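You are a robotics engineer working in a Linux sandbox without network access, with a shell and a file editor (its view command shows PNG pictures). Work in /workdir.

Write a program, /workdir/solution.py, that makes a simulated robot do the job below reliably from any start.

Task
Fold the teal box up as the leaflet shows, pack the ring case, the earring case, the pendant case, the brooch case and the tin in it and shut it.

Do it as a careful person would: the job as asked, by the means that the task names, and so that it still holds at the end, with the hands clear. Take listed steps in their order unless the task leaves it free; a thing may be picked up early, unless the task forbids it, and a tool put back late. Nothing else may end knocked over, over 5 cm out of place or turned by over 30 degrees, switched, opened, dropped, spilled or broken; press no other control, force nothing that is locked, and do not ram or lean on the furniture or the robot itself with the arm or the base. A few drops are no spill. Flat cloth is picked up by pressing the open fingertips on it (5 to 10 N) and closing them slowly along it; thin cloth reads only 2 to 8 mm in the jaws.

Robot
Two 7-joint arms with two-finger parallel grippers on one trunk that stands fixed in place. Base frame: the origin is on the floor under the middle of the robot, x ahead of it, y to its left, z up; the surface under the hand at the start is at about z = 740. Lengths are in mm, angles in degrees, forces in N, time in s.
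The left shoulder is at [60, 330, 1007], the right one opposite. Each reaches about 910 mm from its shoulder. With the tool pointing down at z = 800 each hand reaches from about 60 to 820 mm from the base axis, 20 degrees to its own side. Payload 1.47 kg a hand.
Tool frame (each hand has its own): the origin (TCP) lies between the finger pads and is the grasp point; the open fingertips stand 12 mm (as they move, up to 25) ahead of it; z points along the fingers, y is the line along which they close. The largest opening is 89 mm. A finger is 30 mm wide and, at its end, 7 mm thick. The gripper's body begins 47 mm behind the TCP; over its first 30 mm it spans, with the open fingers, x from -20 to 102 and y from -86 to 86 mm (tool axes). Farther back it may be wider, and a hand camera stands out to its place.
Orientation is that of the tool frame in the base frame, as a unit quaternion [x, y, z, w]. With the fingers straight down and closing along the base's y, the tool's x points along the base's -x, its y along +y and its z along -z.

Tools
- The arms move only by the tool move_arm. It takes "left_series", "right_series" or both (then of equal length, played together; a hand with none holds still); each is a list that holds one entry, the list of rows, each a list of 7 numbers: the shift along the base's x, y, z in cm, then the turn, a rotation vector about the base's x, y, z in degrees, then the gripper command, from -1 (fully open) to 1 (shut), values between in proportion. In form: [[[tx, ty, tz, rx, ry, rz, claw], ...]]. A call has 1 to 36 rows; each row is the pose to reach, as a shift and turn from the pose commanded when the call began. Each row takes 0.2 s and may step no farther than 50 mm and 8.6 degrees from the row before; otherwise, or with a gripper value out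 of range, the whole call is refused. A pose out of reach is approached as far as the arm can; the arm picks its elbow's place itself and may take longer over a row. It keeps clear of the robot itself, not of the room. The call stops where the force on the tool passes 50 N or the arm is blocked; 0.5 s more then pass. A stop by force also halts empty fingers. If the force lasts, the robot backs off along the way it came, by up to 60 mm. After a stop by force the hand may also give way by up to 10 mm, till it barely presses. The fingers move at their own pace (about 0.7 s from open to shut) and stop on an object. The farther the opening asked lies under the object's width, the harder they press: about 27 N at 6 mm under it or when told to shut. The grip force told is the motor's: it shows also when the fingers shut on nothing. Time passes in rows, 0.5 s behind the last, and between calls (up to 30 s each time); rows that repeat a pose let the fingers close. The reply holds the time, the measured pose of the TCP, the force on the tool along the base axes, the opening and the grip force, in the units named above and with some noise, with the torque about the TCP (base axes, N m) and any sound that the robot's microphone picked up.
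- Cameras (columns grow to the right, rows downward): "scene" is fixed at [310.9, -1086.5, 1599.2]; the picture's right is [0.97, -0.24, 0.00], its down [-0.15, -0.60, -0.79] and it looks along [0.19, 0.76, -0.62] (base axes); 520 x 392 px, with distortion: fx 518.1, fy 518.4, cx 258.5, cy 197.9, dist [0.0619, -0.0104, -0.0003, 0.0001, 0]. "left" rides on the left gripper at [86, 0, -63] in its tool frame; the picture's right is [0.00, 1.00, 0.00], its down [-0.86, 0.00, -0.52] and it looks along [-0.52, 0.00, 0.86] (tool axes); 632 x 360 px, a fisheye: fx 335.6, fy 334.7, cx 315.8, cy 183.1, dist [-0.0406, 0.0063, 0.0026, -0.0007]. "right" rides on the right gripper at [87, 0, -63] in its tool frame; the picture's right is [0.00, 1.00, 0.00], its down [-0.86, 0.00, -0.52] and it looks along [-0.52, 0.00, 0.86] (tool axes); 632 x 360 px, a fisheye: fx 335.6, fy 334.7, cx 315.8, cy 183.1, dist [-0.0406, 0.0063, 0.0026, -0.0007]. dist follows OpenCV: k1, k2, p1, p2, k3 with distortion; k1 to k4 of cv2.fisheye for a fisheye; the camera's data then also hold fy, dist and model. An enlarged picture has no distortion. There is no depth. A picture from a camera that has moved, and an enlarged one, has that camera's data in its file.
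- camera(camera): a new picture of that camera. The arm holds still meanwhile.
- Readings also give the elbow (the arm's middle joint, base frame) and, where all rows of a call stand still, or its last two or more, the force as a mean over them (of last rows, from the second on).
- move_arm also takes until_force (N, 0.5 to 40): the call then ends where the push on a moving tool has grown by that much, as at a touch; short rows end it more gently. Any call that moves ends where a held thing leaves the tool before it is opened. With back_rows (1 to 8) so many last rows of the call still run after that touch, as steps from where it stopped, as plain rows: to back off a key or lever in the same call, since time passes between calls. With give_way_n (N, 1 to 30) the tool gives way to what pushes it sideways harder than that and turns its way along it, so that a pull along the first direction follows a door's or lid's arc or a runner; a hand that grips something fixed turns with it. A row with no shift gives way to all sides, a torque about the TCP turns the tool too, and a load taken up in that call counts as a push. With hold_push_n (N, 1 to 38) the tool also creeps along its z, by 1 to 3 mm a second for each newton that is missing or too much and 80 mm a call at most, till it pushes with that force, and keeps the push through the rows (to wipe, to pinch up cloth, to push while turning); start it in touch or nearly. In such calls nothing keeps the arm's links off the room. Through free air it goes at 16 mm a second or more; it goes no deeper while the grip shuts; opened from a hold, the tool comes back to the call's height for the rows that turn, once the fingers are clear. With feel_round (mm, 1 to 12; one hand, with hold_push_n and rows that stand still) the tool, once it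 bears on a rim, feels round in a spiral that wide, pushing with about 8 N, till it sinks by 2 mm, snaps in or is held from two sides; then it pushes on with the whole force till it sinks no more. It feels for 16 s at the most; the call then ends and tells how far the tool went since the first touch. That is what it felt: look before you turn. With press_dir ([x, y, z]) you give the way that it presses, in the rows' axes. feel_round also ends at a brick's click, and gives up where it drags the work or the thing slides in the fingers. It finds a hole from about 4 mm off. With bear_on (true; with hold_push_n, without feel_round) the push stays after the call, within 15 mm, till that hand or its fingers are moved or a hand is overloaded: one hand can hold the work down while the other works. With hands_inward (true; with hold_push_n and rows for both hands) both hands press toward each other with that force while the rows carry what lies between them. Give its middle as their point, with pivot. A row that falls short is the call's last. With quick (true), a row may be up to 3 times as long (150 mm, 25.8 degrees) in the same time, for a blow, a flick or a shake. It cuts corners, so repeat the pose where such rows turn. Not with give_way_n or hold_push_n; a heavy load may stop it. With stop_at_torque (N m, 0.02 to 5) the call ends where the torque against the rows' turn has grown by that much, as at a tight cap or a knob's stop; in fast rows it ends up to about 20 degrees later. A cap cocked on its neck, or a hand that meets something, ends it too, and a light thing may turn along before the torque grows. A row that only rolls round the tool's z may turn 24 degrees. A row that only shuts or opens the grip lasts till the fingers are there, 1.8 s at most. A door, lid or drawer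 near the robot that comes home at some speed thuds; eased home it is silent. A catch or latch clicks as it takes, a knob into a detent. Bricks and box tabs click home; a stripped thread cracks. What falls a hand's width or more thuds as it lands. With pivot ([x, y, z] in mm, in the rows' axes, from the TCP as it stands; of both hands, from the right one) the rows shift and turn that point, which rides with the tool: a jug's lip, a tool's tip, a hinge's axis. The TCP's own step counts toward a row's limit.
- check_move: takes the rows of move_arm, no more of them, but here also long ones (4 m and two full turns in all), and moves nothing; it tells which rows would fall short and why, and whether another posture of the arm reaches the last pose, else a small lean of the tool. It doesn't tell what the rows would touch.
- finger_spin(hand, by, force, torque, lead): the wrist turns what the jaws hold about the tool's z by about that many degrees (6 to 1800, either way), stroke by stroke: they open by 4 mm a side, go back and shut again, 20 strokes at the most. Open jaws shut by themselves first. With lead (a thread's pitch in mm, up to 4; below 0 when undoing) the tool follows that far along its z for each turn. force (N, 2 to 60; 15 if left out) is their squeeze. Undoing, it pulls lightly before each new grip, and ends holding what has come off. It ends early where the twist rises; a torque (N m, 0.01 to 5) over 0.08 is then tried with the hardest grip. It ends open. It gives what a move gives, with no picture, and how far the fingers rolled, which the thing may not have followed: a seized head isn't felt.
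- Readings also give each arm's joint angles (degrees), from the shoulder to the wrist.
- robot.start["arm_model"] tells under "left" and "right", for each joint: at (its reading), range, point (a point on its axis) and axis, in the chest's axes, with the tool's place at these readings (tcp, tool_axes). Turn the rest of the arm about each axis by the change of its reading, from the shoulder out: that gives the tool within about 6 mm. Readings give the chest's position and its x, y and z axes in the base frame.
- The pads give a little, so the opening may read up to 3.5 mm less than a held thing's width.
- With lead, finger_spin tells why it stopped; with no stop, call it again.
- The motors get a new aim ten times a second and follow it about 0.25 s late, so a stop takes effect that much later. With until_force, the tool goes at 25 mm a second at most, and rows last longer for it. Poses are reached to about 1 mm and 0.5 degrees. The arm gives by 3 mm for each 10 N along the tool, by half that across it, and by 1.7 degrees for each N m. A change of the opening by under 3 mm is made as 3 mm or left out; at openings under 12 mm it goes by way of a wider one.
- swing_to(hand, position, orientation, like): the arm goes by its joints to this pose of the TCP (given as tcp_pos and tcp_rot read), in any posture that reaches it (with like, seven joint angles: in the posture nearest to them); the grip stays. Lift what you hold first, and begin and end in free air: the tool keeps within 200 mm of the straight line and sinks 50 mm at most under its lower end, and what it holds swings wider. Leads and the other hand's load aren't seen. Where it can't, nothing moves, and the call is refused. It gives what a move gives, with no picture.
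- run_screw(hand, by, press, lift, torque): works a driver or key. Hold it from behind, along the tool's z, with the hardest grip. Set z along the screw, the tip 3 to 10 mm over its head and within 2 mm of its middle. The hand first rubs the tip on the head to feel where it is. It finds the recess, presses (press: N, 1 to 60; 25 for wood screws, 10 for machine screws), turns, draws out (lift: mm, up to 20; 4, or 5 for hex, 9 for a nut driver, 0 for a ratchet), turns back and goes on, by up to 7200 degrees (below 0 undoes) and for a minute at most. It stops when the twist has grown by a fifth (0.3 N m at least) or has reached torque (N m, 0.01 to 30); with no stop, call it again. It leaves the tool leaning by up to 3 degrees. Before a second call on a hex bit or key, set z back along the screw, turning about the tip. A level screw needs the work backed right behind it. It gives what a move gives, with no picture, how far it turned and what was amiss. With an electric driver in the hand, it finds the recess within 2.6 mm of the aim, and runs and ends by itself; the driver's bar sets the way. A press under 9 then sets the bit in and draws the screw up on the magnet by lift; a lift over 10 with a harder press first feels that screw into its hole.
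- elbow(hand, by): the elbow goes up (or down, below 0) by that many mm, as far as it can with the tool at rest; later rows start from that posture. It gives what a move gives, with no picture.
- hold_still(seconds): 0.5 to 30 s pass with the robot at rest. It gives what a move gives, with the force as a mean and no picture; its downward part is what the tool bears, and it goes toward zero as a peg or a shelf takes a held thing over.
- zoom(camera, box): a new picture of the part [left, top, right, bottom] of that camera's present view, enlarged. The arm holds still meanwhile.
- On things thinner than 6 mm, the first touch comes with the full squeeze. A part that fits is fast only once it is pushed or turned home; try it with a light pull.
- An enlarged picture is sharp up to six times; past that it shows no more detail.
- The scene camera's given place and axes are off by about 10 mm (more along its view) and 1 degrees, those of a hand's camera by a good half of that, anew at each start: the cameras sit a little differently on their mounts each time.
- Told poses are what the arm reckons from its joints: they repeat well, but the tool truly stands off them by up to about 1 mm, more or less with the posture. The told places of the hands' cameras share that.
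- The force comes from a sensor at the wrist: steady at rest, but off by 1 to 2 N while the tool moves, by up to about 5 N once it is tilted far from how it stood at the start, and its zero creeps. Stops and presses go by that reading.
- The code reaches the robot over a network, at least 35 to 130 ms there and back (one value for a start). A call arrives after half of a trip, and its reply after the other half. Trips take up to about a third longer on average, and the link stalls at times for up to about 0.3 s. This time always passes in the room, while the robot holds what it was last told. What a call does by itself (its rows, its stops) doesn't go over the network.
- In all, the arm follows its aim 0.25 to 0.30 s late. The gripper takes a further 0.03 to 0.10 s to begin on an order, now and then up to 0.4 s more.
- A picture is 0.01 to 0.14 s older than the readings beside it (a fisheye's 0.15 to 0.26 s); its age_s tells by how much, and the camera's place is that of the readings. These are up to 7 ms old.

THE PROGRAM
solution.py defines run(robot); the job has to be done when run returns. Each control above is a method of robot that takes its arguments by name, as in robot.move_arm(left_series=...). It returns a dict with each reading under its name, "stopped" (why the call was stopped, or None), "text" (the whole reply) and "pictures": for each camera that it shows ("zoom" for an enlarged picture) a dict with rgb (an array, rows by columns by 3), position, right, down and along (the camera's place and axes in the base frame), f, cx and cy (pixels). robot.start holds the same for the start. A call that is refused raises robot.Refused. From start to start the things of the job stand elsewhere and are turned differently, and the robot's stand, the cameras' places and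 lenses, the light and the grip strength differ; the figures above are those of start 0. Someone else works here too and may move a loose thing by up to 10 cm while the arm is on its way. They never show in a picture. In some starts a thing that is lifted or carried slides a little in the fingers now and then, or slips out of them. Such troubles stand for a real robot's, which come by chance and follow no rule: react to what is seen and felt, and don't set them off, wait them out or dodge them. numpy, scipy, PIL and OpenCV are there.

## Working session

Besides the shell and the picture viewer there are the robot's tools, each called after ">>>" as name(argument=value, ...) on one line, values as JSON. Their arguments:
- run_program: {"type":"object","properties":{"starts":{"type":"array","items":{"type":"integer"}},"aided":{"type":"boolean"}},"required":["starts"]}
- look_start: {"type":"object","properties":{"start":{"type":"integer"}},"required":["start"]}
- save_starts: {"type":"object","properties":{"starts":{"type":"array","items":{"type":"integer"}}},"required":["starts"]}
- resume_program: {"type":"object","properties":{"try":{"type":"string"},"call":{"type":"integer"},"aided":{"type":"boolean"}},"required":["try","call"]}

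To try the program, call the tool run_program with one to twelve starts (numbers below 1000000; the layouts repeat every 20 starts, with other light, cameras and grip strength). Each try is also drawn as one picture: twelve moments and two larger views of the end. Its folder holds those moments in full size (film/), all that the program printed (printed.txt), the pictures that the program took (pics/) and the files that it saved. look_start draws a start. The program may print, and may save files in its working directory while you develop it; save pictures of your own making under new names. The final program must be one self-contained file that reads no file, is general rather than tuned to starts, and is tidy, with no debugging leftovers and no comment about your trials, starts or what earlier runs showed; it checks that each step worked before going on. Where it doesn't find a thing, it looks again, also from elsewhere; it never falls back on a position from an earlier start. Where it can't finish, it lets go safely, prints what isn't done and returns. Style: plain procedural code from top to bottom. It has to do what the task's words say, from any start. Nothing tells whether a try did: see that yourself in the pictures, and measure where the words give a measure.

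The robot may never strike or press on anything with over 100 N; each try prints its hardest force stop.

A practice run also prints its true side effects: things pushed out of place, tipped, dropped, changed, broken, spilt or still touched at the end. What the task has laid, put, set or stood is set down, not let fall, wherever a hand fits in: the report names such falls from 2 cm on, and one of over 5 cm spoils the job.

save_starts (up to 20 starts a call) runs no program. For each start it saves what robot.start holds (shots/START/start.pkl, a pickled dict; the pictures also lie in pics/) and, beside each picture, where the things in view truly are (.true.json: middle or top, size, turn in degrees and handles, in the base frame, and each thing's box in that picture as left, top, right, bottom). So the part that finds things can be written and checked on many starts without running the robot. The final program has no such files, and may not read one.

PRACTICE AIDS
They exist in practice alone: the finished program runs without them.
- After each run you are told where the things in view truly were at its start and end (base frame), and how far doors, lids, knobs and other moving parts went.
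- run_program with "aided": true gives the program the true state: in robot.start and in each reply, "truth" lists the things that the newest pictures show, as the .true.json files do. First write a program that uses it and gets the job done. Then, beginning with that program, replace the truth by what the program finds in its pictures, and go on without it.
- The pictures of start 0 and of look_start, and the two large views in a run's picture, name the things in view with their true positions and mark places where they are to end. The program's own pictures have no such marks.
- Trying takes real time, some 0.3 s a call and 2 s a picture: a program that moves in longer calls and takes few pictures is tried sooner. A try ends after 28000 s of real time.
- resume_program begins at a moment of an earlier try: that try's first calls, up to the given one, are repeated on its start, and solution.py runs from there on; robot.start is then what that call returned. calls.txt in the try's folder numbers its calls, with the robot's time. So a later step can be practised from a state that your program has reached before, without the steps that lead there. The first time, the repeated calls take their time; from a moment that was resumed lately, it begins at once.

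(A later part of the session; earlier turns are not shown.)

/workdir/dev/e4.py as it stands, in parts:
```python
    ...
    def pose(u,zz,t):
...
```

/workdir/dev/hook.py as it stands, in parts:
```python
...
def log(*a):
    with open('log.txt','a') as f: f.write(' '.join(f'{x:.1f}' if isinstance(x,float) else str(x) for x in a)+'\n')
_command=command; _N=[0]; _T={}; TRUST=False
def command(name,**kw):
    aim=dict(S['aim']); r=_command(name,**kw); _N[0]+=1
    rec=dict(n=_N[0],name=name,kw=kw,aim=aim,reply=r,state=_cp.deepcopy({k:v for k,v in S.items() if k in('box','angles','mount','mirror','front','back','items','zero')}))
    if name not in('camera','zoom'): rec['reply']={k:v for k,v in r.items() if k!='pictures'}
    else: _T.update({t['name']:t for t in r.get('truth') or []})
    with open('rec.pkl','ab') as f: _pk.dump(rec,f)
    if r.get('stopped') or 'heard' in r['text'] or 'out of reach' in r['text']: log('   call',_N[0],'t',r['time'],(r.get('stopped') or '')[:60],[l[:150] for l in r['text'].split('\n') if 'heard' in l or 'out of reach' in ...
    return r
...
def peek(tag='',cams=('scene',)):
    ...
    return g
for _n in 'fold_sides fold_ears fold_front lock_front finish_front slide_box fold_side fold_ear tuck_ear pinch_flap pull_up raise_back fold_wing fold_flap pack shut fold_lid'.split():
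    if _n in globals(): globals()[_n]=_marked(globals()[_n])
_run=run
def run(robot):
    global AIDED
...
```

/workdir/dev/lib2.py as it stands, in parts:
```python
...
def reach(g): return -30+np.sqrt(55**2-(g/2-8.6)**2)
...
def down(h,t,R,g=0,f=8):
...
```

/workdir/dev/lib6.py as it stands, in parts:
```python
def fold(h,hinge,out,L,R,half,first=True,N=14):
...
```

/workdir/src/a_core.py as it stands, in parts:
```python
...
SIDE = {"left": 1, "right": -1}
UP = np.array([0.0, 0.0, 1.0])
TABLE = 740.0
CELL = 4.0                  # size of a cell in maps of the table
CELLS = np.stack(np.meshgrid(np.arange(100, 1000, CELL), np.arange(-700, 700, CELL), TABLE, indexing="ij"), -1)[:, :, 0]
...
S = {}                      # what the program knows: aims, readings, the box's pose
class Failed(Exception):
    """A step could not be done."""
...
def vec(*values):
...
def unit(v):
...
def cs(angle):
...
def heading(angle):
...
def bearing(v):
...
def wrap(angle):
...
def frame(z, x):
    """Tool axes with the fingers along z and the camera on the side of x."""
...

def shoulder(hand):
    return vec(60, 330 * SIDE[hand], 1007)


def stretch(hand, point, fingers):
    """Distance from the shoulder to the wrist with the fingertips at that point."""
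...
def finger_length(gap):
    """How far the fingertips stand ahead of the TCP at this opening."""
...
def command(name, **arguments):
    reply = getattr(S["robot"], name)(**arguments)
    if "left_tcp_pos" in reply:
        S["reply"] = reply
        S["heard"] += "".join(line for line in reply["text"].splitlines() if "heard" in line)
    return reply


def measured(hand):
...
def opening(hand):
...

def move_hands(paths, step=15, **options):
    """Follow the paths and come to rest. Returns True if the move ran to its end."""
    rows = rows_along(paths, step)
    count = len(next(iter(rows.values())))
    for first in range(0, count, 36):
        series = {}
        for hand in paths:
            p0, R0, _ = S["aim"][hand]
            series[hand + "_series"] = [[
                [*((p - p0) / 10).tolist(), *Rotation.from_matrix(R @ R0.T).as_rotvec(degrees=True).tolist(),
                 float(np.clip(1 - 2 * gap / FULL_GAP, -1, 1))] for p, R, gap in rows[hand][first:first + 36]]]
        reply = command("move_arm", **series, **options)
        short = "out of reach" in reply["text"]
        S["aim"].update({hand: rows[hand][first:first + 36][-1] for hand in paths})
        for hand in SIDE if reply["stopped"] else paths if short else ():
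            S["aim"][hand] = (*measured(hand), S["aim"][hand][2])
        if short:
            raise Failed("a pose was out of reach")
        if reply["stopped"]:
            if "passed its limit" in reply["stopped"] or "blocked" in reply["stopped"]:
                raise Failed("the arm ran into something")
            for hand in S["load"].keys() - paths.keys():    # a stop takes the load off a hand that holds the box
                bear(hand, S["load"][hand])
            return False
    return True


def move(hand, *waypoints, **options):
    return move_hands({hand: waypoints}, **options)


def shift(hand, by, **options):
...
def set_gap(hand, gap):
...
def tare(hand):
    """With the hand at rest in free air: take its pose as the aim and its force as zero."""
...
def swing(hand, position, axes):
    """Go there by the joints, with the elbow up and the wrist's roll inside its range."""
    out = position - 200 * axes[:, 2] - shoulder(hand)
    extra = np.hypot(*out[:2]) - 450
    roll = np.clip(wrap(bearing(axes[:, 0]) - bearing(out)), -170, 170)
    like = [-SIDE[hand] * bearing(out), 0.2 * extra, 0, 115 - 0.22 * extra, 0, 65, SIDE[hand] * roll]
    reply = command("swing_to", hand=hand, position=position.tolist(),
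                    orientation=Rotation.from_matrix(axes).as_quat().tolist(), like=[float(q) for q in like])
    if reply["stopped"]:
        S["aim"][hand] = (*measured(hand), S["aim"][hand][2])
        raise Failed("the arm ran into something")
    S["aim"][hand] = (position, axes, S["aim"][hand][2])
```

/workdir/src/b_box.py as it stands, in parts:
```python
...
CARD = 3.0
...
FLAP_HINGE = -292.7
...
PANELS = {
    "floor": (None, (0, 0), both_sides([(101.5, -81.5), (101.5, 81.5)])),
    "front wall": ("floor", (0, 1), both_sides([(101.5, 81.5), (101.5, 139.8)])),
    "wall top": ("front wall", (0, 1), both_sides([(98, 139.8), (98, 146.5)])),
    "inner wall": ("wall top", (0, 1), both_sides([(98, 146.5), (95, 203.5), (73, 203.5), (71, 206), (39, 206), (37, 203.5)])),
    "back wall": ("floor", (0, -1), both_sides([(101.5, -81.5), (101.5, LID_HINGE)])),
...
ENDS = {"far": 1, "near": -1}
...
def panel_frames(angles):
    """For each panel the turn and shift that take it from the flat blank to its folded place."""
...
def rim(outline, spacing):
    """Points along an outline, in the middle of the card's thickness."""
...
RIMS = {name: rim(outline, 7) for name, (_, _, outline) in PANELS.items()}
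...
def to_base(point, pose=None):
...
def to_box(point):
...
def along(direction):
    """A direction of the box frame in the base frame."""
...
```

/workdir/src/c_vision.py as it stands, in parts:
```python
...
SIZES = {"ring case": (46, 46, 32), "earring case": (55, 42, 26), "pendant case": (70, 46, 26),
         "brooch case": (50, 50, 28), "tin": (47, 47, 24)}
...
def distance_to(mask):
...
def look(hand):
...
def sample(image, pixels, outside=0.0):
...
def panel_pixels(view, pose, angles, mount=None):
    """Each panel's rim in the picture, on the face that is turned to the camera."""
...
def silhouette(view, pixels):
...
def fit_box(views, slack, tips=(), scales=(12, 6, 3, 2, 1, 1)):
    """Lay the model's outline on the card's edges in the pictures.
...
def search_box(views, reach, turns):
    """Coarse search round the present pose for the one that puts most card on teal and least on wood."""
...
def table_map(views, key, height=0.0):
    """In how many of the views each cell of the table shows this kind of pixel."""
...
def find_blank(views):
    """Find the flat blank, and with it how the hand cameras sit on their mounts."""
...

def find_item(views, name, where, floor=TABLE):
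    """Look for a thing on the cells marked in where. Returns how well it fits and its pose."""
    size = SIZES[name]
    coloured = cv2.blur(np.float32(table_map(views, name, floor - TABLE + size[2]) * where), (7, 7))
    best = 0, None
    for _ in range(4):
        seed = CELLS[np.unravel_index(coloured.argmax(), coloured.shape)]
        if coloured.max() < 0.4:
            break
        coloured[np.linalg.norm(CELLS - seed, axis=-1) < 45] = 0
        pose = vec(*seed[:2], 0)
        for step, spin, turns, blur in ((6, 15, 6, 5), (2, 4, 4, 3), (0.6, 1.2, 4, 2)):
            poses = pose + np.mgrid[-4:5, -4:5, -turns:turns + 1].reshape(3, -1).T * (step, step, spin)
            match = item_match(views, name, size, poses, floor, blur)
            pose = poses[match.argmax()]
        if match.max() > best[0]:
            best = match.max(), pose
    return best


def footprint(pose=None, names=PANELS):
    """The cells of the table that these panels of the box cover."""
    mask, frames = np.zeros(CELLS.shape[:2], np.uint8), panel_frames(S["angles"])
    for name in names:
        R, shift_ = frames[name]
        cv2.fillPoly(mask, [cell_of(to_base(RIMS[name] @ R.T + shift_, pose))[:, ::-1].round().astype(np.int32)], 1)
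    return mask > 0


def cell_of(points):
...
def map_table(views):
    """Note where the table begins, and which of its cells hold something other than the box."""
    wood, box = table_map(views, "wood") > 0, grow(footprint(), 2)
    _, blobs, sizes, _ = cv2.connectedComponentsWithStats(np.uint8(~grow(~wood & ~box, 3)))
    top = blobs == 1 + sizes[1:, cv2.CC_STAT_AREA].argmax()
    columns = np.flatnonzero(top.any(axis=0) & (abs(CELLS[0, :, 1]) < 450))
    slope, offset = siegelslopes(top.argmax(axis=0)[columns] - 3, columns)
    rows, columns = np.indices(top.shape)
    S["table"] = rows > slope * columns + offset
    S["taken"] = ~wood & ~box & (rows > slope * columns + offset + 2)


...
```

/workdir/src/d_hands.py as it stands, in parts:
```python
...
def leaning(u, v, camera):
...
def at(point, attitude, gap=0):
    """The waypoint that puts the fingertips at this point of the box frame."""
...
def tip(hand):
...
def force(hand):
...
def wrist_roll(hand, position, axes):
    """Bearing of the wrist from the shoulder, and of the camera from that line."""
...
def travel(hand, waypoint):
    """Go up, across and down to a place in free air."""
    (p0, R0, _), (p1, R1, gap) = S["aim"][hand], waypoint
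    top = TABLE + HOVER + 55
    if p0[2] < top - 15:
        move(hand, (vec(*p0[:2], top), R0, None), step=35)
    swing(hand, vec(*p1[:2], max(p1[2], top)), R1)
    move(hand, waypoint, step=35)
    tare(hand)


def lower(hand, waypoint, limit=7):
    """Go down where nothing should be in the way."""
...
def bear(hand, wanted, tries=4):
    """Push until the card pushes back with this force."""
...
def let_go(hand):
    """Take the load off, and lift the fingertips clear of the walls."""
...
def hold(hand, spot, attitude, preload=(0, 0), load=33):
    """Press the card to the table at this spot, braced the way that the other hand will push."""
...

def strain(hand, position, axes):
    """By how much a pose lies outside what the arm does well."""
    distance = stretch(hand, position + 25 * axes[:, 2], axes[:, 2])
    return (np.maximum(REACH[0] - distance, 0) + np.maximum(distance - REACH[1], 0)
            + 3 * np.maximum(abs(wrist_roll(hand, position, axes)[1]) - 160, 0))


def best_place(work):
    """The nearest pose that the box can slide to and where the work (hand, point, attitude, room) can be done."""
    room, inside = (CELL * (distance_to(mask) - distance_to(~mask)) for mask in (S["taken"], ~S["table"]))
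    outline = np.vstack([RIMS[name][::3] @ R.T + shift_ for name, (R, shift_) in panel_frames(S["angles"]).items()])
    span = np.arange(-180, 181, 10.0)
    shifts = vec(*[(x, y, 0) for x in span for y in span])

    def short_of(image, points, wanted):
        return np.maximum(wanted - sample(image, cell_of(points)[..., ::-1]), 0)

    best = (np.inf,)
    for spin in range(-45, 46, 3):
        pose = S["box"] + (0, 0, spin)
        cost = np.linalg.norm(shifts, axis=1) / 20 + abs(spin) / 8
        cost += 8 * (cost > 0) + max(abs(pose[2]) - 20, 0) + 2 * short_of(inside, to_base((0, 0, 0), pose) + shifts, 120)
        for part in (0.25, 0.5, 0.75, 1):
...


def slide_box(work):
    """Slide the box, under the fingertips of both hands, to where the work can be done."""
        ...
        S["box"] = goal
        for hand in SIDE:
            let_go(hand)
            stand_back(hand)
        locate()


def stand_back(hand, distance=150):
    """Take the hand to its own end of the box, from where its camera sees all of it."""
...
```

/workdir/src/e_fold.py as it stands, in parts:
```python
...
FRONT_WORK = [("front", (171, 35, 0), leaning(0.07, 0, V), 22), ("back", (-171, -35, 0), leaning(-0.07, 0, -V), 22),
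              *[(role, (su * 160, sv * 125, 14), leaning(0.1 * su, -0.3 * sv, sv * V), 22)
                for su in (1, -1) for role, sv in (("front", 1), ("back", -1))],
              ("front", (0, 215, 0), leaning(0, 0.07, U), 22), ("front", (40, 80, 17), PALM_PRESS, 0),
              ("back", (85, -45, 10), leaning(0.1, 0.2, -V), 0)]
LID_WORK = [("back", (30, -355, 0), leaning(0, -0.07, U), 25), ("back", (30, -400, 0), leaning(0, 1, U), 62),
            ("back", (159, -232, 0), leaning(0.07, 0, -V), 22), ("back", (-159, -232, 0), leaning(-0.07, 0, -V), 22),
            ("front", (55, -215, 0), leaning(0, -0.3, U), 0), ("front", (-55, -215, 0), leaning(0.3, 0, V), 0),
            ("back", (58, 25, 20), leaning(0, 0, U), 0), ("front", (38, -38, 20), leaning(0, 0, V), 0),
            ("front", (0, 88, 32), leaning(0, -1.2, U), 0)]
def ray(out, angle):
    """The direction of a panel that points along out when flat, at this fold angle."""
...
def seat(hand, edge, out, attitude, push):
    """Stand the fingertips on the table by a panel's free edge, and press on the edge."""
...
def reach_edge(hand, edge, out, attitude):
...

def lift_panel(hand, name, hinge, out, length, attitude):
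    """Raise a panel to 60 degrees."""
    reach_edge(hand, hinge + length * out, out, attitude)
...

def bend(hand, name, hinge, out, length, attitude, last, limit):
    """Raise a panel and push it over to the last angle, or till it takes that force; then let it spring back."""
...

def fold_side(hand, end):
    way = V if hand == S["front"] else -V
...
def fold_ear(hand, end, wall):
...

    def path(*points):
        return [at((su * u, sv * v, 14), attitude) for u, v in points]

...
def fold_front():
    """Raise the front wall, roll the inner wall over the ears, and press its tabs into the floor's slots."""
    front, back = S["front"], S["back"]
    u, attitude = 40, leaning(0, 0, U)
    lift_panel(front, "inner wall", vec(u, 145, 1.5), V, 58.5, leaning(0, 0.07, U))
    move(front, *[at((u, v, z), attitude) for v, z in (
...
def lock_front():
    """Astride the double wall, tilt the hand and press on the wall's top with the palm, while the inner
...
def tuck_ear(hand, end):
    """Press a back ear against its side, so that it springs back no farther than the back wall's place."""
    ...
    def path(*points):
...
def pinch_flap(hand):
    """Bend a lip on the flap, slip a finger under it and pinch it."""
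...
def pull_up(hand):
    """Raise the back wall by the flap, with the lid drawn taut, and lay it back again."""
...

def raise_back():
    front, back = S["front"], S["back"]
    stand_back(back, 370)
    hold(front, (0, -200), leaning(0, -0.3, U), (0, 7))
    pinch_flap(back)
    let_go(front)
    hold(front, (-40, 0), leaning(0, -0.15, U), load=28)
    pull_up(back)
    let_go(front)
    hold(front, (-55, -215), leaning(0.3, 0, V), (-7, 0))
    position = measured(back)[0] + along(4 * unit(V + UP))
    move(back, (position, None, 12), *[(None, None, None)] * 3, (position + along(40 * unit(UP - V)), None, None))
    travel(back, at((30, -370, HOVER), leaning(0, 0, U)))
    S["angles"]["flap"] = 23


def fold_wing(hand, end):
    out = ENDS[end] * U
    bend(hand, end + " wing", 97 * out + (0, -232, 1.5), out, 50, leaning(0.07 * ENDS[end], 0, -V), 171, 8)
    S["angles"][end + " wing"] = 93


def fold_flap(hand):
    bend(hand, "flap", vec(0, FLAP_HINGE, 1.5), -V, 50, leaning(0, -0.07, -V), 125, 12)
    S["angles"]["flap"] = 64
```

```bash
cd /workdir && cp -r src /tmp/src_052 && python3 - <<'P'
def sub(path, old, new, count=1):
    s=open(path).read(); assert old in s, (path, old[:60]); open(path,'w').write(s.replace(old,new,count))
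def between(path, a, b, new):
    s=open(path).read(); i=s.index(a); j=s.index(b,i) if b else len(s); open(path,'w').write(s[:i]+new+s[j:])

A='src/a_core.py'
sub(A,'''    reply = getattr(S["robot"], name)(**arguments)
''','''    try:
        reply = getattr(S["robot"], name)(**arguments)
    except S["robot"].Refused as refusal:
        raise Failed(f"the robot refused: {refusal}") from None
''')
sub(A,'''def move_hands(paths''','''def ran_through(reply, moved):
    """Whether a move came to its end. If not, the aims are where the hands now stand."""
    short = "out of reach" in reply["text"]
    for hand in SIDE if reply["stopped"] else moved if short else ():
        S["aim"][hand] = (*measured(hand), S["aim"][hand][2])
    if short:
        raise Failed("a pose was out of reach")
    if not reply["stopped"]:
        return True
    if "passed its limit" in reply["stopped"] or "blocked" in reply["stopped"]:
        raise Failed("the arm ran into something")
    for hand in S["load"].keys() - moved:       # a stop takes the load off a hand that holds the box down
        bear(hand, S["load"][hand])
    return False


def move_hands(paths''')
between(A,'''        short = "out of reach" in reply["text"]
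        S["aim"].update''','def move(hand','''        S["aim"].update({hand: rows[hand][first:first + 36][-1] for hand in paths})
        if not ran_through(reply, paths.keys()):
            return False
    return True


''')
between(A,'''    if reply["stopped"]:
        S["aim"][hand] = (*measured(hand), S["aim"][hand][2])
        raise''',None,'''    S["aim"][hand] = (position, axes, S["aim"][hand][2])
    return ran_through(reply, {hand})

''')
sub(A,'''def shoulder(hand):''','''def other(hand):
    return "right" if hand == "left" else "left"


def shoulder(hand):''')

C='src/c_vision.py'
sub(C,'''def find_item(views, name, where, floor=TABLE):
    """Look for a thing on the cells marked in where. Returns how well it fits and its pose."""
    size = SIZES[name]
    coloured = cv2.blur(np.float32(table_map(views, name, floor - TABLE + size[2]) * where), (7, 7))
''','''def ground_under(place):
    """The height of the table here, or of the card that lies on it."""
    return TABLE + CARD * (sample(footprint(), cell_of(vec(*place[:2])[None])[:, ::-1])[0] > 0.5)


def find_item(views, name, size, where):
    """Look for a thing on the cells marked in where. Returns how well it fits and its pose."""
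    coloured = cv2.blur(np.float32(table_map(views, name, size[2]) * where), (7, 7))
''')
sub(C,'''        pose = vec(*seed[:2], 0)
''','''        pose, floor = vec(*seed[:2], 0), ground_under(seed)
''')
sub(C,'''def footprint(pose=None, names=PANELS):
    """The cells of the table that these panels of the box cover."""
    mask, frames = np.zeros(CELLS.shape[:2], np.uint8), panel_frames(S["angles"])
    for name in names:
        R, shift_ = frames[name]
        cv2.fillPoly(mask, [cell_of(to_base(RIMS[name] @ R.T + shift_, pose))''','''def footprint():
    """The cells of the table that the box covers."""
    mask = np.zeros(CELLS.shape[:2], np.uint8)
    for name, (R, shift_) in panel_frames(S["angles"]).items():
        cv2.fillPoly(mask, [cell_of(to_base(RIMS[name] @ R.T + shift_))''')
sub(C,'''    """Note where the table begins, and which of its cells hold something other than the box."""''',
'''    """Note where the table begins, where the five things lie, and which cells hold anything else."""''')
between(C,'''    S["taken"] = ~wood''',None,'''    for _ in SIZES:
        if len(find_items(views, [name for name in SIZES if name not in S["items"]], 1.2)) == 0:
            break
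    S["clutter"] = ~wood & ~box & (rows > slope * columns + offset + 2) & ~item_cells(S["items"], 22)


def item_cells(names, margin=0):
    """The cells of the table under these things."""
    cells = np.zeros(CELLS.shape[:2], bool)
    for name in names:
        (x, y, yaw), size = S["items"][name], S["sizes"][name]
        offset = ((CELLS[..., 0] - x) + 1j * (CELLS[..., 1] - y)) / complex(*cs(yaw))
        cells |= (abs(offset.real) < size[0] / 2 + margin) & (abs(offset.imag) < size[1] / 2 + margin)
    return cells


def find_items(views, names, needed, reach=np.inf, tumbled=False):
    """Find these things, within reach of where they last lay. The black one comes last, since the
    shadows on the others look like it. Returns the names of those that were found."""
    found = []
    for name in sorted(names, key=lambda name: name == "brooch case"):
        where = S["table"] & ~item_cells(S["items"].keys() - {name}, 12 * (name == "brooch case"))
        if name in S["items"]:
            where &= np.linalg.norm(CELLS[..., :2] - S["items"][name][:2], axis=-1) < reach
        a, b, c = SIZES[name]
        sizes = [(a, b, c), (a, c, b), (b, c, a)] if tumbled and name != "tin" else [S["sizes"][name]]
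        (score, pose), size = max(((find_item(views, name, size, where), size) for size in sizes), key=lambda fit: fit[0][0])
        log('    item', name, round(score, 2), pose, size)
        if score > needed:
            S["items"][name], S["sizes"][name] = pose, size
            found.append(name)
    return found


def agreement(views, angles):
    """How many more teal pixels than wooden ones the box covers with these folds."""
    masks = [silhouette(view, panel_pixels(view, S["box"], angles)) for view in views]
    return sum(int(view["teal"][mask].sum()) - int(view["wood"][mask].sum()) for view, mask in zip(views, masks))


def follow_box(views):
    """Bring the box's pose and its loose folds up to date. Returns whether the model fits the pictures."""
    slack = {name: 4 for name, angle in S["angles"].items() if angle not in (0, 90)}
    before, fits = (S["box"], S["angles"]), []
    for search in (False, True):
        S["box"], S["angles"] = before
        if search:
            search_box(views, 120, np.arange(-40, 41, 5))
        fits.append((fit_box(views, slack) - 0.1 * search, S["box"], S["angles"]))
        if fits[-1][0] > 0.75:
            break
    share, *state = max(fits, key=lambda fit: fit[0])
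    log('    share', [round(fit[0], 2) for fit in fits])
    S["box"], S["angles"] = state if share > 0.45 else before
    return share > 0.45


def locate(options=()):
    """Look at the box with both hands' cameras. Options are ways that it may now be folded; of those
    that fit the pictures, the one nearest to what is expected is taken."""
    views = [look(hand) for hand in SIDE]
    if options:
        expected = S["angles"]
        S["angles"] = max((expected | option for option in [{}, *options]), key=lambda angles: (
            agreement(views, angles) - 15 * sum(abs(angles[name] - expected[name]) for name in angles)))
    if follow_box(views):
        return views
    free = [hand for hand in SIDE if hand not in S["load"] and tip(hand)[2] > 100]
    for hand in free:
        shift(hand, 120 * UP, step=35)
        views.append(look(hand))
        shift(hand, -120 * UP, step=35)
    if not follow_box(views):
        raise Failed("the box was lost from sight")
    return views
''')

D='src/d_hands.py'
sub(D,'''    swing(hand, vec(*p1[:2], max(p1[2], top)), R1)
''','''    if np.linalg.norm((p1 - p0)[:2]) > 25 or abs(R1 - R0).max() > 0.25:
        swing(hand, vec(*p1[:2], max(p1[2], top)), R1)
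''')
sub(D,'''def strain(hand''','''def steady(hand, spot, attitude, preload=(0, 0), load=33):
    """Have this hand, and no other, hold the box down there."""
    if hand in S["load"] and np.linalg.norm(tip(hand)[:2] - spot) < 14 and force(hand)[2] > 0.6 * load:
        return
    for holder in list(S["load"]):
        let_go(holder)
    stand_back(other(hand))
    hold(hand, spot, attitude, preload, load)


def strain(hand''')
sub(D,'''    room, inside = (CELL * (distance_to(mask) - distance_to(~mask)) for mask in (S["taken"], ~S["table"]))
''','''    room, inside = room_round(S["clutter"] | item_cells(S["items"], 2)), room_round(~S["table"])
''')
between(D,'''
    def short_of(image''','''    best = (np.inf,)''','')
sub(D,'''def best_place(work):''','''def room_round(cells):
    """For each cell of the table its distance from the marked ones, below zero inside them."""
    return CELL * (distance_to(cells) - distance_to(~cells))


def short_of(room, points, wanted):
    return np.maximum(wanted - sample(room, cell_of(points)[..., ::-1]), 0)


def best_place(work):''')
between(D,'def stand_back(',None,'''def stand_back(hand):
    """Take the hand to its own end of the box, from where its camera sees all of it."""
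    way = V if hand == S["front"] else -V
    waypoint = at(S["stand"][hand] * way + 150 * UP, leaning(0, 0, way + 0.4 * U))
    if np.linalg.norm(waypoint[0] - S["aim"][hand][0]) > 20:
        travel(hand, waypoint)


def clear_hands():
    """Take each hand that does not hold the box down out of the way."""
    for hand in SIDE:
        if hand not in S["load"]:
            stand_back(hand)

''')
sub(D,'''        for hand in SIDE:
            let_go(hand)
            stand_back(hand)
        locate()
''','''        for hand in SIDE:
            let_go(hand)
        clear_hands()
        locate()
''')

E='src/e_fold.py'
sub(E,'''    lift_panel(hand, name, hinge, out, length, attitude)
    move(hand, *[behind''','''    if S["angles"][name] < 35:
        lift_panel(hand, name, hinge, out, length, attitude)
    else:
        reach_edge(hand, hinge + length * out, out, attitude)
    move(hand, *[behind''')
between(E,'def fold_side(','''    def path(*points):
        return [at((su * u, sv * v, 14)''','''def fold(name, least, work, *arguments):
    """Work on a panel till the cameras show that it stands at this angle at least."""
    for _ in range(4):
        try:
            work(*arguments)
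        except Failed as trouble:
            print(f"{name}: {trouble}")
            for hand in SIDE:
                let_go(hand)
        clear_hands()
        locate([{name: angle} for angle in (0, *range(13, 115, 6))])
        if S["angles"][name] >= least:
            return
    raise Failed(f"the {name} would not stay folded")


def fold_side(end):
    su = ENDS[end]
    hand = S["front" if end == "far" else "back"]
    steady(other(hand), (-20 * su, -55 * su), leaning(0, 0.3 * su, -su * V), (-7 * su, 0))
    bend(hand, end + " side", vec(101.5 * su, 35 * su, 1.5), su * U, 58, leaning(0.07 * su, 0, su * V), 147, 15)
    S["angles"][end + " side"] = 84


def fold_ear(end, wall):
    """Sweep an ear round its crease, well into the box, and let it spring back across the wall's place."""
    hand, su, sv = S[wall], ENDS[end], 1 if wall == "front" else -1
    attitude = leaning(0.1 * su, -0.3 * sv, sv * V)
    if wall == "front":
        steady(S["back"], (0, -40), leaning(0, 0.3, -V), (0, -8))
    else:
        steady(S["front"], (20, 55), leaning(0, -0.3, V), (7, 0))

''')
sub(E,'''    front, back = S["front"], S["back"]
    u, attitude = 40, leaning(0, 0, U)
''','''    front, u, attitude = S["front"], 40, leaning(0, 0, U)
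    steady(S["back"], (0, -40), leaning(0, 0.3, -V), (0, -8))
''')
between(E,'def raise_back(',None,'''def raise_back():
    front, back = S["front"], S["back"]
    steady(front, (0, -200), leaning(0, -0.3, U), (0, 7))
    pinch_flap(back)
    let_go(front)
    hold(front, (-40, 0), leaning(0, -0.15, U), load=28)
    pull_up(back)
    let_go(front)
    hold(front, (-55, -215), leaning(0.3, 0, V), (-7, 0))
    position = measured(back)[0] + along(4 * unit(V + UP))
    move(back, (position, None, 12), *[(None, None, None)] * 3, (position + along(40 * unit(UP - V)), None, None))
    S["angles"]["flap"] = 23
    stand_back(back)


def fold_wing(end):
    su = ENDS[end]
    steady(S["front"], (-55 * su, -215), leaning(0.3, 0, V) if end == "far" else leaning(0, -0.3, U), (-7 * su, 0))
    bend(S["back"], end + " wing", vec(97 * su, -232, 1.5), su * U, 50, leaning(0.07 * su, 0, -V), 171, 8)
    S["angles"][end + " wing"] = 93


def fold_flap():
    steady(S["front"], (0, -160), leaning(0, -0.3, U), (0, 3))
    bend(S["back"], "flap", vec(0, FLAP_HINGE, 1.5), -V, 50, leaning(0, -0.07, -V), 116, 12)
    S["angles"]["flap"] = 66

''')
P
cat > src/f_pack.py <<'E'

# ---------------------------------------------------------------- packing
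# A grasp is the hand, its axes, the width between the jaws and the fingertips' place from the thing's foot.

SLOTS = {"ring case": (-63, 26, 1), "earring case": (0, 28, 1), "pendant case": (39, -39, 0),
         "brooch case": (-48, -38, 0), "tin": (63, 26, 1)}      # u, v, and which of these the jaws close along
BITE = 13                   # how far below a thing's top the fingertips reach


def rectangle(x0, x1, y0, y1, z):
    return rim([(x0, y0), (x1, y0), (x1, y1), (x0, y1)], 7) * (1, 1, 0) + (0, 0, z)


def hand_points(gap):
    """Points on the hand's outside, in its own axes from between the fingertips."""
    half = np.vstack([rectangle(-15, 15, gap / 2, gap / 2 + out, -back)
                      for out, back in ((7, 0), (14, 10), (14, 26), (14, 43), (28, 52), (41, 60))]
                     + [rectangle(-37, 37, 0, 55, -64), rectangle(75, 112, 0, 25, -62), rectangle(-45, 45, 0, 45, -150)])
    return np.vstack([half, half * (1, -1, 1)])


def clearance(points, name):
    """For each set of points, how far it keeps from the box's walls, the clutter and all things but this one."""
    blocks = [(*S["items"][item], S["sizes"][item], ground_under(S["items"][item])) for item in S["items"].keys() - {name}]
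    for panel, (R, shift_) in panel_frames(S["angles"]).items():
        corners = RIMS[panel] @ R.T + shift_
        low, high = corners.min(axis=0) - CARD / 2, corners.max(axis=0) + CARD / 2
        if high[2] > 10:
            blocks.append((*to_base((low + high) / 2)[:2], S["box"][2], (*(high - low)[:2], high[2]), TABLE))
    room = sample(room_round(S["clutter"]), cell_of(points)[..., ::-1], 99) + np.maximum(points[..., 2] - TABLE - 30, 0) / 2
    for x, y, yaw, size, floor in blocks:
        offset = (points[..., 0] - x + 1j * (points[..., 1] - y)) / complex(*cs(yaw))
        room = np.minimum(room, np.maximum.reduce([abs(offset.real) - size[0] / 2, abs(offset.imag) - size[1] / 2,
                                                   points[..., 2] - floor - size[2]]))
    return room.min(axis=-1)


def grasp_cost(name, feet, grasp):
    """How hard it is to have this grasp with the thing's foot at each of these points."""
    hand, axes, width, offset = grasp
    room = clearance((feet + offset)[:, None] + hand_points(width + 16) @ axes.T, name)
    position = feet + offset - 25 * axes[:, 2]
    return (30 * np.maximum(3 - room, 0) + 2 * np.maximum(10 - room, 0)
            + 3 * np.maximum(strain(hand, position, axes), strain(hand, position + 130 * UP, axes)))


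def foot(name):
    return vec(*S["items"][name][:2], ground_under(S["items"][name]))


def fits_slot(name, grasp):
    return grasp[1][2, 2] < -0.999 and grasp[2] == S["sizes"][name][SLOTS[name][2]]


def choose_grasp(name):
    """The best way to take a thing, if possible one that also sets it into the box."""
    (_, y, yaw), size = S["items"][name], S["sizes"][name]
    hand = "left" if y > 0 else "right"
    options = []
    for spin in range(0, 360, 30 if name == "tin" else 90):
        for lean in (0, 14, 28, 42):
            camera, slant = heading(yaw + spin), cs(lean)[1]
            axes = frame(slant * camera - cs(lean)[0] * UP, camera)
            grasp = hand, axes, size[spin % 180 == 0], 6 * slant * camera + max(size[2] - BITE, 5 + 15 * slant) * UP
            cost = grasp_cost(name, foot(name)[None], grasp)[0] + lean / 3 + 25 * (not fits_slot(name, grasp))
            options.append((cost + 3 * abs(axes - S["aim"][hand][1]).max(), grasp))
    cost, grasp = min(options, key=lambda option: option[0])
    log('  grasp', name, hand, 'cost', cost, 'fingers', grasp[1][:, 2] * 100, 'camera', bearing(grasp[1][:, 0]), grasp[2])
    return grasp


def grasp_pose(place, grasp, above, gap):
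    _, axes, width, offset = grasp
    return place + offset + above * UP - finger_length(width) * axes[:, 2], axes, gap


def holding(grasp):
    return abs(opening(grasp[0]) - grasp[2] + 1) < 5


def search_item(name):
    """Look for a thing all over the table; it may have fallen on its side."""
    for height in (1080, 1020):
        if find_items(survey(height), [name], 1.2, tumbled=True):
            return
    raise Failed(f"the {name} was not found")


def pick(name):
    """Take a thing off the table. Returns the grasp, or None if it is not in the fingers."""
    for _ in range(5):
        hand, axes, width, _ = grasp = choose_grasp(name)
        stand_back(other(hand))
        travel(hand, grasp_pose(foot(name), grasp, 80, width + 16))
        before = foot(name)
        if not find_items([look(hand)], [name], 0.55, reach=150):
            return None
        grasp = choose_grasp(name)
        if grasp[0] == hand and np.linalg.norm(foot(name) - before) < 15 and abs(grasp[1] - axes).max() < 0.22:
            break
    else:
        return None
    move(hand, grasp_pose(foot(name), grasp, 45, width + 16))
    tare(hand)
    if move(hand, grasp_pose(foot(name), grasp, 0, None), step=5, until_force=6):
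        set_gap(hand, width - 8)
        log('  gripped', opening(hand), force(hand))
        if holding(grasp) and shift(hand, 30 * UP) and holding(grasp):
            S["carried"] = name, grasp
            return grasp
        move(hand, grasp_pose(foot(name), grasp, 1, None), step=5, until_force=6)
        set_gap(hand, width + 16)
    shift(hand, 90 * UP)
    return None


def set_down(name, place, grasp):
    """Carry the thing there and set it down. Returns False if it slipped out, or met something on its way down."""
    hand, axes, width, _ = grasp
    travel(hand, grasp_pose(place, grasp, 90, None))
    if holding(grasp):
        move(hand, grasp_pose(place, grasp, -1.5, None), step=5, until_force=6)
    height = measured(hand)[0][2] - grasp_pose(place, grasp, 0, None)[0][2]
    log('  set', name, tip(hand), height, opening(hand), force(hand))
    kept = holding(grasp)
    if kept and height > 14:
        shift(hand, (90 - height) * UP)
        return False
    set_gap(hand, width + 5)
    del S["carried"]
    shift(hand, max(120 - height, 30) * UP)
    S["items"][name] = vec(*place[:2], bearing(axes[:, 0 if width == S["sizes"][name][1] else 1]))
    return kept


def free_spot(name, grasp):
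    """A place on the table near the thing, with room all round and easy to reach."""
    hand, spots = grasp[0], CELLS[::3, ::3].reshape(-1, 3)
    room = room_round(S["clutter"] | ~S["table"] | footprint() | item_cells(S["items"].keys() - {name}))
    cost = (np.linalg.norm(spots - foot(name), axis=1) / 25 + short_of(room, spots, 90)
            + np.maximum(abs(stretch(hand, spots, -UP) - 470) - 130, 0) + np.maximum(-SIDE[hand] * spots[:, 1], 0))
    best = np.argsort(cost)[:150]
    return spots[best[np.argmin(cost[best] + grasp_cost(name, spots[best], grasp))]]


def free_slot(name, grasp):
    """The place nearest to the thing's slot where it and the fingers fit into the box, and the grasp turned for it."""
    (hand, _, width, offset), size = grasp, S["sizes"][name]
    depth = size[0] + size[1] - width
    points = np.vstack([hand_points(width + 5), *[rectangle(-k * depth / 2, k * depth / 2, -k * width / 2, k * width / 2, offset[2])
                                                  for k in (0.4, 1)]])
    options = []
    for closing, (camera, half) in enumerate(((V, (width / 2, depth / 2)), (U, (depth / 2, width / 2)))):
        spots = np.mgrid[-150:151:3, -120:121:3].reshape(2, -1).T + SLOTS[name][:2]
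        spots = spots[np.all((spots - half >= (-89, -76)) & (spots + half <= (89, 58)), axis=1)]
        places = to_base(np.c_[spots, np.full(len(spots), CARD)])
        for way in (camera, -camera):
            axes = frame(-UP, along(way))
            room = clearance((places + offset)[:, None] + points @ axes.T, name)
            cost = (np.linalg.norm(spots - SLOTS[name][:2], axis=1) + 12 * np.maximum(4 - room, 0) + 40 * (closing != SLOTS[name][2])
                    + strain(hand, places + offset, axes) + abs(wrist_roll(hand, places, axes)[1]) / 30)
            options.append((cost.min(), room[cost.argmin()], places[cost.argmin()], (hand, axes, width, offset)))
    _, room, place, grasp = min(options, key=lambda option: option[0])
    log('  slot', name, to_box(place), 'room', room)
    if room < -1:
        raise Failed(f"there is no room for the {name} in the box")
    return place, grasp


def in_box(name):
    u, v, _ = to_box(foot(name))
    return abs(u) < 82 and -64 < v < 56


def put_aside():
    """Set what is in the fingers down on the table."""
    name, grasp = S["carried"]
    set_down(name, free_spot(name, grasp), grasp)


def pack(name):
    """Put a thing into the box; one that lies awkwardly is first moved to a free spot."""
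    if name not in S["items"]:
        search_item(name)
    for _ in range(8):
        grasp = pick(name)
        if grasp and fits_slot(name, grasp):
            for _ in range(3):
                if "carried" in S:
                    travel(grasp[0], grasp_pose(to_base((0, 0, CARD)), free_slot(name, grasp)[1], 135, None))
                    find_items(locate(), S["packed"], 0.55, reach=40)
                    set_down(name, *free_slot(name, grasp))
        if "carried" in S:
            put_aside()
        if not find_items([look(hand) for hand in SIDE], [name], 0.5, reach=150):
            search_item(name)
        if in_box(name):
            S["packed"].append(name)
            return
    raise Failed(f"the {name} could not be put into the box")


# ---------------------------------------------------------------- shutting

BRACE = leaning(0, -1.2, U)
BACK_CREASE, LID_CREASE = vec(0, -81.5, 1.5), vec(0, -81.5, 59.6)


def behind_lid(crease, radius, angle, lean):
    """The back hand's fingers against the lid's outer face, this far from a crease."""
    point = crease + radius * ray(-V, angle) + 1.5 * ray(-V, angle - 90) + 15 * ray(-V, -lean)
    return at(point, leaning(0, np.tan(np.radians(lean)), -V))


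def lift_lid():
    """Lift the lid and the back wall off the table, by the corner where the flap stands up."""
    hand, attitude, length = S["back"], leaning(0, -0.07, -V), BACK_CREASE[1] - FLAP_HINGE + 1.5
    reach_edge(hand, BACK_CREASE - (length + 30) * V, -V, attitude)
    if not seat(hand, BACK_CREASE - (length + 2) * V, -V, attitude, 4):
        raise Failed("the fingers did not find the lid's edge")
    start = S["aim"][hand][0] + along(length * V)
    for angle, inward in ((8, 0), (18, 0), (30, 2), (45, 6)):
        move(hand, (start + along((length - inward) * ray(-V, angle) + angle / 18 * ray(-V, angle + 90)), None, None), step=20)
        log('  lift', angle, force(hand)); peek()


def shut_lid():
    """Sweep the lid over, tuck its flap in behind the front wall, and press it home."""
    front, back = S["front"], S["back"]

    def on_flap(v, z):
        return at((0, v + 4.5, z - 5.4), BRACE)

    travel(front, at((0, 110, 130), BRACE))
    lower(front, at((0, 105, 32), BRACE))
    move(front, at((0, 88.5, 32), BRACE))
    if S["angles"]["back wall"] < 25:
        lift_lid()
    else:
        travel(back, behind_lid(BACK_CREASE, 230, 35, 0))
    move(back, behind_lid(BACK_CREASE, 195, 60, 15), behind_lid(BACK_CREASE, 187, 78, 30), *[behind_lid(LID_CREASE, *step) for step in (
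        (128, 90, 35), (125, 105, 35), (110, 120, 30), (85, 135, 20), (62, 148, 8), (55, 155, 0))], step=10)
    log('  over', force(back)); peek()
    move(front, on_flap(115, 40), on_flap(115, 130), on_flap(96, 130), on_flap(77, 108), on_flap(69, 100), on_flap(60, 95), step=10)
    log('  flap', force(front), force(back)); peek()
    for angle, v, z in ((159, 61, 86), (162, 62, 81), (165, 64, 78)):
        move_hands({back: [behind_lid(LID_CREASE, 55, angle, 0)], front: [on_flap(v, z)]})
        log('  tuck', force(front), force(back)); peek()
    move(front, on_flap(90, 95), on_flap(90, 120))
    for angle in (170, 175, 179):
        move(back, behind_lid(LID_CREASE, 55, angle, 0))
        log('  down', force(back)); peek()
        if force(back)[2] > 9:
            raise Failed("the lid caught on something")
    move(front, at((0, 62, 100), leaning(0, -0.6, U)))
    tare(front)
    move(front, at((0, 62, 68), leaning(0, -0.6, U)), step=5, until_force=8)
    let_go(back)
    for load in (6, 16):
        bear(front, load * UP)
    log('  pressed', tip(front), force(front)); peek()
    if not 62 < tip(front)[2] < 70:
        raise Failed("the lid did not come down on the walls")
    S["angles"].update({name: 90 for name in S["angles"]})


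def shut():
    for _ in range(3):
        try:
            shut_lid()
        except Failed as trouble:
            print(f"lid: {trouble}")
        for hand in (S["front"], S["back"]):
            let_go(hand)
            shift(hand, along((V if hand == S["front"] else -V) * 40) + 40 * UP)
        clear_hands()
        locate([{"back wall": wall, "lid": lid} for wall in (0, 40, 55, 70, 90) for lid in (0, 20, 40, 55, 70, 80, 90)])
        if min(S["angles"]["back wall"], S["angles"]["lid"]) > 84:
            return
    raise Failed("the lid would not stay shut")

E
cat > src/g_run.py <<'E'

# ---------------------------------------------------------------- the job

def survey(height):
    """Look over the table from four places with each hand."""
    move_hands({hand: [(vec(*measured(hand)[0][:2], max(measured(hand)[0][2], 1000)), None, 0)] for hand in SIDE}, step=40)
    for hand, side in SIDE.items():
        swing(hand, vec(400, 330 * side, height + 20), frame(-UP, (0, -side, 0)))
    views = []
    for hand, side in SIDE.items():
        views.append(look(hand))
        for x, y, camera in ((330, 130, (-1, -0.3)), (540, 130, (1, 0)), (480, 260, (0, 1))):
            swing(hand, vec(x, y * side, height), frame(-UP, (camera[0], camera[1] * side, 0)))
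            move(hand, (None, None, None))
            views.append(look(hand))
    return views


def find_things():
    for height in (1080, 1140, 1020):
        views = survey(height)
        if find_blank(views):
            break
    else:
        raise Failed("the teal box was not found")
    S["front"], S["back"] = list(SIDE)[::S["mirror"]]
    map_table(views)
    clear_hands()
    locate()


def fold_sides():
    slide_box(FRONT_WORK)
    for end in ENDS:
        fold(end + " side", 70, fold_side, end)


def fold_ears():
    for wall in ("back", "front"):
        for end in ENDS:
            fold(f"{end} {wall} ear", 60, fold_ear, end, wall)


def fold_front_wall():
    front, back = S["front"], S["back"]
    fold_front()
    lock_front()
    let_go(back)
    for end in ENDS:
        tuck_ear(back, end)
    stand_back(back)
    move(front, (measured(front)[0] + 2 * UP, None, 25), (None, None, None), (None, None, None))
    let_go(front)
    stand_back(front)
    locate()


def fold_back_wall():
    slide_box(LID_WORK)
    S["stand"][S["back"]] = 370
    raise_back()


def fold_lid():
    for end in ENDS:
        fold(end + " wing", 86, fold_wing, end)
    fold("flap", 52, fold_flap)
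    let_go(S["front"])


def pack_things():
    S["stand"][S["front"]] = 280
    clear_hands()
    for name in SLOTS:
        pack(name)
    clear_hands()


def give_up():
    """Set down what is carried, and take both hands off the box."""
    for hand in SIDE:
        try:
            if "carried" in S and S["carried"][1][0] == hand:
                put_aside()
            elif opening(hand) > 1:
                set_gap(hand, opening(hand) + 12)
            if "box" in S:
                let_go(hand)
        except Failed as trouble:
            print(f"{hand} hand: {trouble}")


def run(robot):
    S.update(robot=robot, reply=robot.start, zero={}, load={}, heard="", items={}, sizes=dict(SIZES), packed=[],
             mount={hand: np.zeros(6) for hand in SIDE}, stand={hand: 150 for hand in SIDE},
             angles={name: 0.0 for name in list(PANELS)[1:]})
    S["aim"] = {hand: (*measured(hand), opening(hand)) for hand in SIDE}
    steps = [("finding the box", find_things), ("the sides", fold_sides), ("the ears", fold_ears),
             ("the front wall", fold_front_wall), ("the back wall", fold_back_wall), ("the wings and the flap", fold_lid),
             ("packing", pack_things), ("shutting", shut)]
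    for index, (_, step) in enumerate(steps):
        try:
            step()
        except Failed as trouble:
            give_up()
            print(f"Stopped: {trouble}. Not done: {', '.join(title for title, _ in steps[index:])}.")
            return
    print("The box is folded, packed and shut.")
E
python3 - <<'P'
s=open('dev/hook.py').read()
s=s.replace("'fold_sides fold_ears fold_front lock_front finish_front slide_box fold_side fold_ear tuck_ear pinch_flap pull_up raise_back fold_wing fold_flap pack shut fold_lid'","'fold_sides fold_ears fold_front_wall lock_front fold_back_wall slide_box fold_side fold_ear tuck_ear pinch_flap pull_up raise_back fold_wing fold_flap pack_things pack shut fold_lid give_up'")
s=s.replace("TRUST=False","TRUST=True")
s=s.replace("if k in('box','angles','mount','mirror','front','back','items','zero')","if k in('box','angles','mount','mirror','front','back','items','zero','sizes')")
s=s.replace("_run=run\n",'''_find_items=find_items
def find_items(views,names,*a,**k):
    f=_find_items(views,names,*a,**k)
    for n in f:
        if AIDED and n in _T: log('      err',n,S['items'][n][:2]-_T[n]['centre'][:2],round(wrap(4*(S['items'][n][2]-_T[n]['yaw']))/4,1),'z',_T[n]['centre'][2],'tilt',_T[n].get('tilt'),'box',to_box(vec(*_T[n]['centre']))[:2])
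    return f
def print(*a):
    import builtins; builtins.print(*a); log('PRINT',*a)
_run=run
''')
open('dev/hook.py','w').write(s)
P
dev/B; cat dev/tv.py /tmp/t8.py | head -70; ls /tmp/map*.pkl | wc -l
```

```text
import sys,glob,time; sys.path.insert(0,'/workdir/dev')
from rec import *
for f in sorted(glob.glob('/workdir/src/*.py')): exec(compile(open(f).read(),f,'exec'))
np.set_printoptions(suppress=True,linewidth=200,precision=2)
def fresh(): S.update(mount={h:np.zeros(6) for h in SIDE},angles={n:0.0 for n in list(PANELS)[1:]},mirror=1)
def true_box(T):
    b=T['teal box']; a=b['yaw']-180
    ws=[t for n,t in T.items() if n in('teal box lid','teal box inner wall','teal box lid flap') and abs(t['now'])<1]
    return vec(*b['centre'][:2],wrap(2*a)/2)
def overlay(view,sc=1):
    im=np.ascontiguousarray(view['rgb'][:,:,::-1]); im=cv2.resize(im,None,fx=sc,fy=sc)
    for p in panel_pixels(view,S['box'],S['angles']): 
        if np.abs(p).max()<3000: cv2.circle(im,tuple(np.round(((p+.5)*sc-.5)*8).astype(int).tolist()),6,(0,0,255),-1,cv2.LINE_AA,3)
    return im
def mont(ims,cols,name='m'):
    while len(ims)%cols: ims.append(ims[0]*0)
    cv2.imwrite(f'/workdir/v/{name}.png',np.vstack([np.hstack(ims[i:i+cols]) for i in range(0,len(ims),cols)]))
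def true_flat(T):
    """precise pose from the many rounded pivots of a flat blank"""
    piv={'front wall':(0,81.5),'wall top':(0,139.8),'inner wall':(0,146.5),'back wall':(0,-81.5),'lid':(0,-139.6),'lid flap':(0,-292.7),'left side':(101.5,0),'right side':(-101.5,0),
     'left front ear':(131,78.3),'right front ear':(-131,78.3),'left back ear':(131,-78.3),'right back ear':(-131,-78.3)}
    A=[(0,0)];Bp=[T['teal box']['centre'][:2]]
    for n,p in piv.items():
        t=T.get('teal box '+n)
        if t and abs(t['now'])<2: A.append(p);Bp.append(t['pivot'][:2])
    A=np.array(A)@[1,1j];Bp=np.array(Bp)@[1,1j]; r=np.sum((Bp-Bp.mean())*np.conj(A-A.mean())); r/=abs(r); o=Bp.mean()-r*A.mean()
    return vec(o.real,o.imag,wrap(2*np.degrees(np.angle(r)))/2)
def survey_pics(s):
    return pics([d for r in('039','040','041') for d in glob.glob(f'/workdir/runs/{r}_start{s}')][0])
def survey(s):
    import os
    P=survey_pics(s); fresh(); V=[read_picture(p['cam'],p) for p in P[:8]]; T={}
    for p in P: T.update(p['truth'])
    f=f'/tmp/sv{s}.pkl'
    if os.path.exists(f): S.update(pickle.load(open(f,'rb')))
    else:
        ok=find_blank(V); print(s,ok,S['box']-true_flat(T),fit_box(V,{},scales=(1,))); pickle.dump({k:S[k] for k in('box','mount','mirror')},open(f,'wb'))
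    return V,T
exec(open('/workdir/dev/tv.py').read())
ims=[]
for s in range(20):
    V,T=survey(s); map_table(V); o=[]; t0=time.time(); S['items']={}; find_items(V,SIZES)
    im=np.zeros((*CELLS.shape[:2],3),np.uint8); im[S['table']]=(90,160,200); im[footprint()]=(150,150,0); im[S['taken']]=(40,40,140)
    for n in SIZES:
        p=S['items'].get(n); t=T[n]
        per=90 if SIZES[n][0]==SIZES[n][1] else 180
        o.append(f"{np.linalg.norm(p[:2]-t['centre'][:2]):.1f}/{(p[2]-t['yaw']+per/2)%per-per/2:.0f}" if p is not None else '--')
        cv2.circle(im,tuple(cell_of(vec(*t['centre']))[::-1].round().astype(int).tolist()),2,(255,255,255),-1)
    pickle.dump({k:S[k] for k in('box','mount','mirror','table','taken','items')},open(f'/tmp/map{s}.pkl','wb'))
    print('   ',s,*o,round(time.time()-t0,1)); im=np.ascontiguousarray(im[::-1,::-1]); cv2.putText(im,str(s),(2,220),0,.6,(255,255,255)); ims.append(im)
mont(ims,4)
20
```

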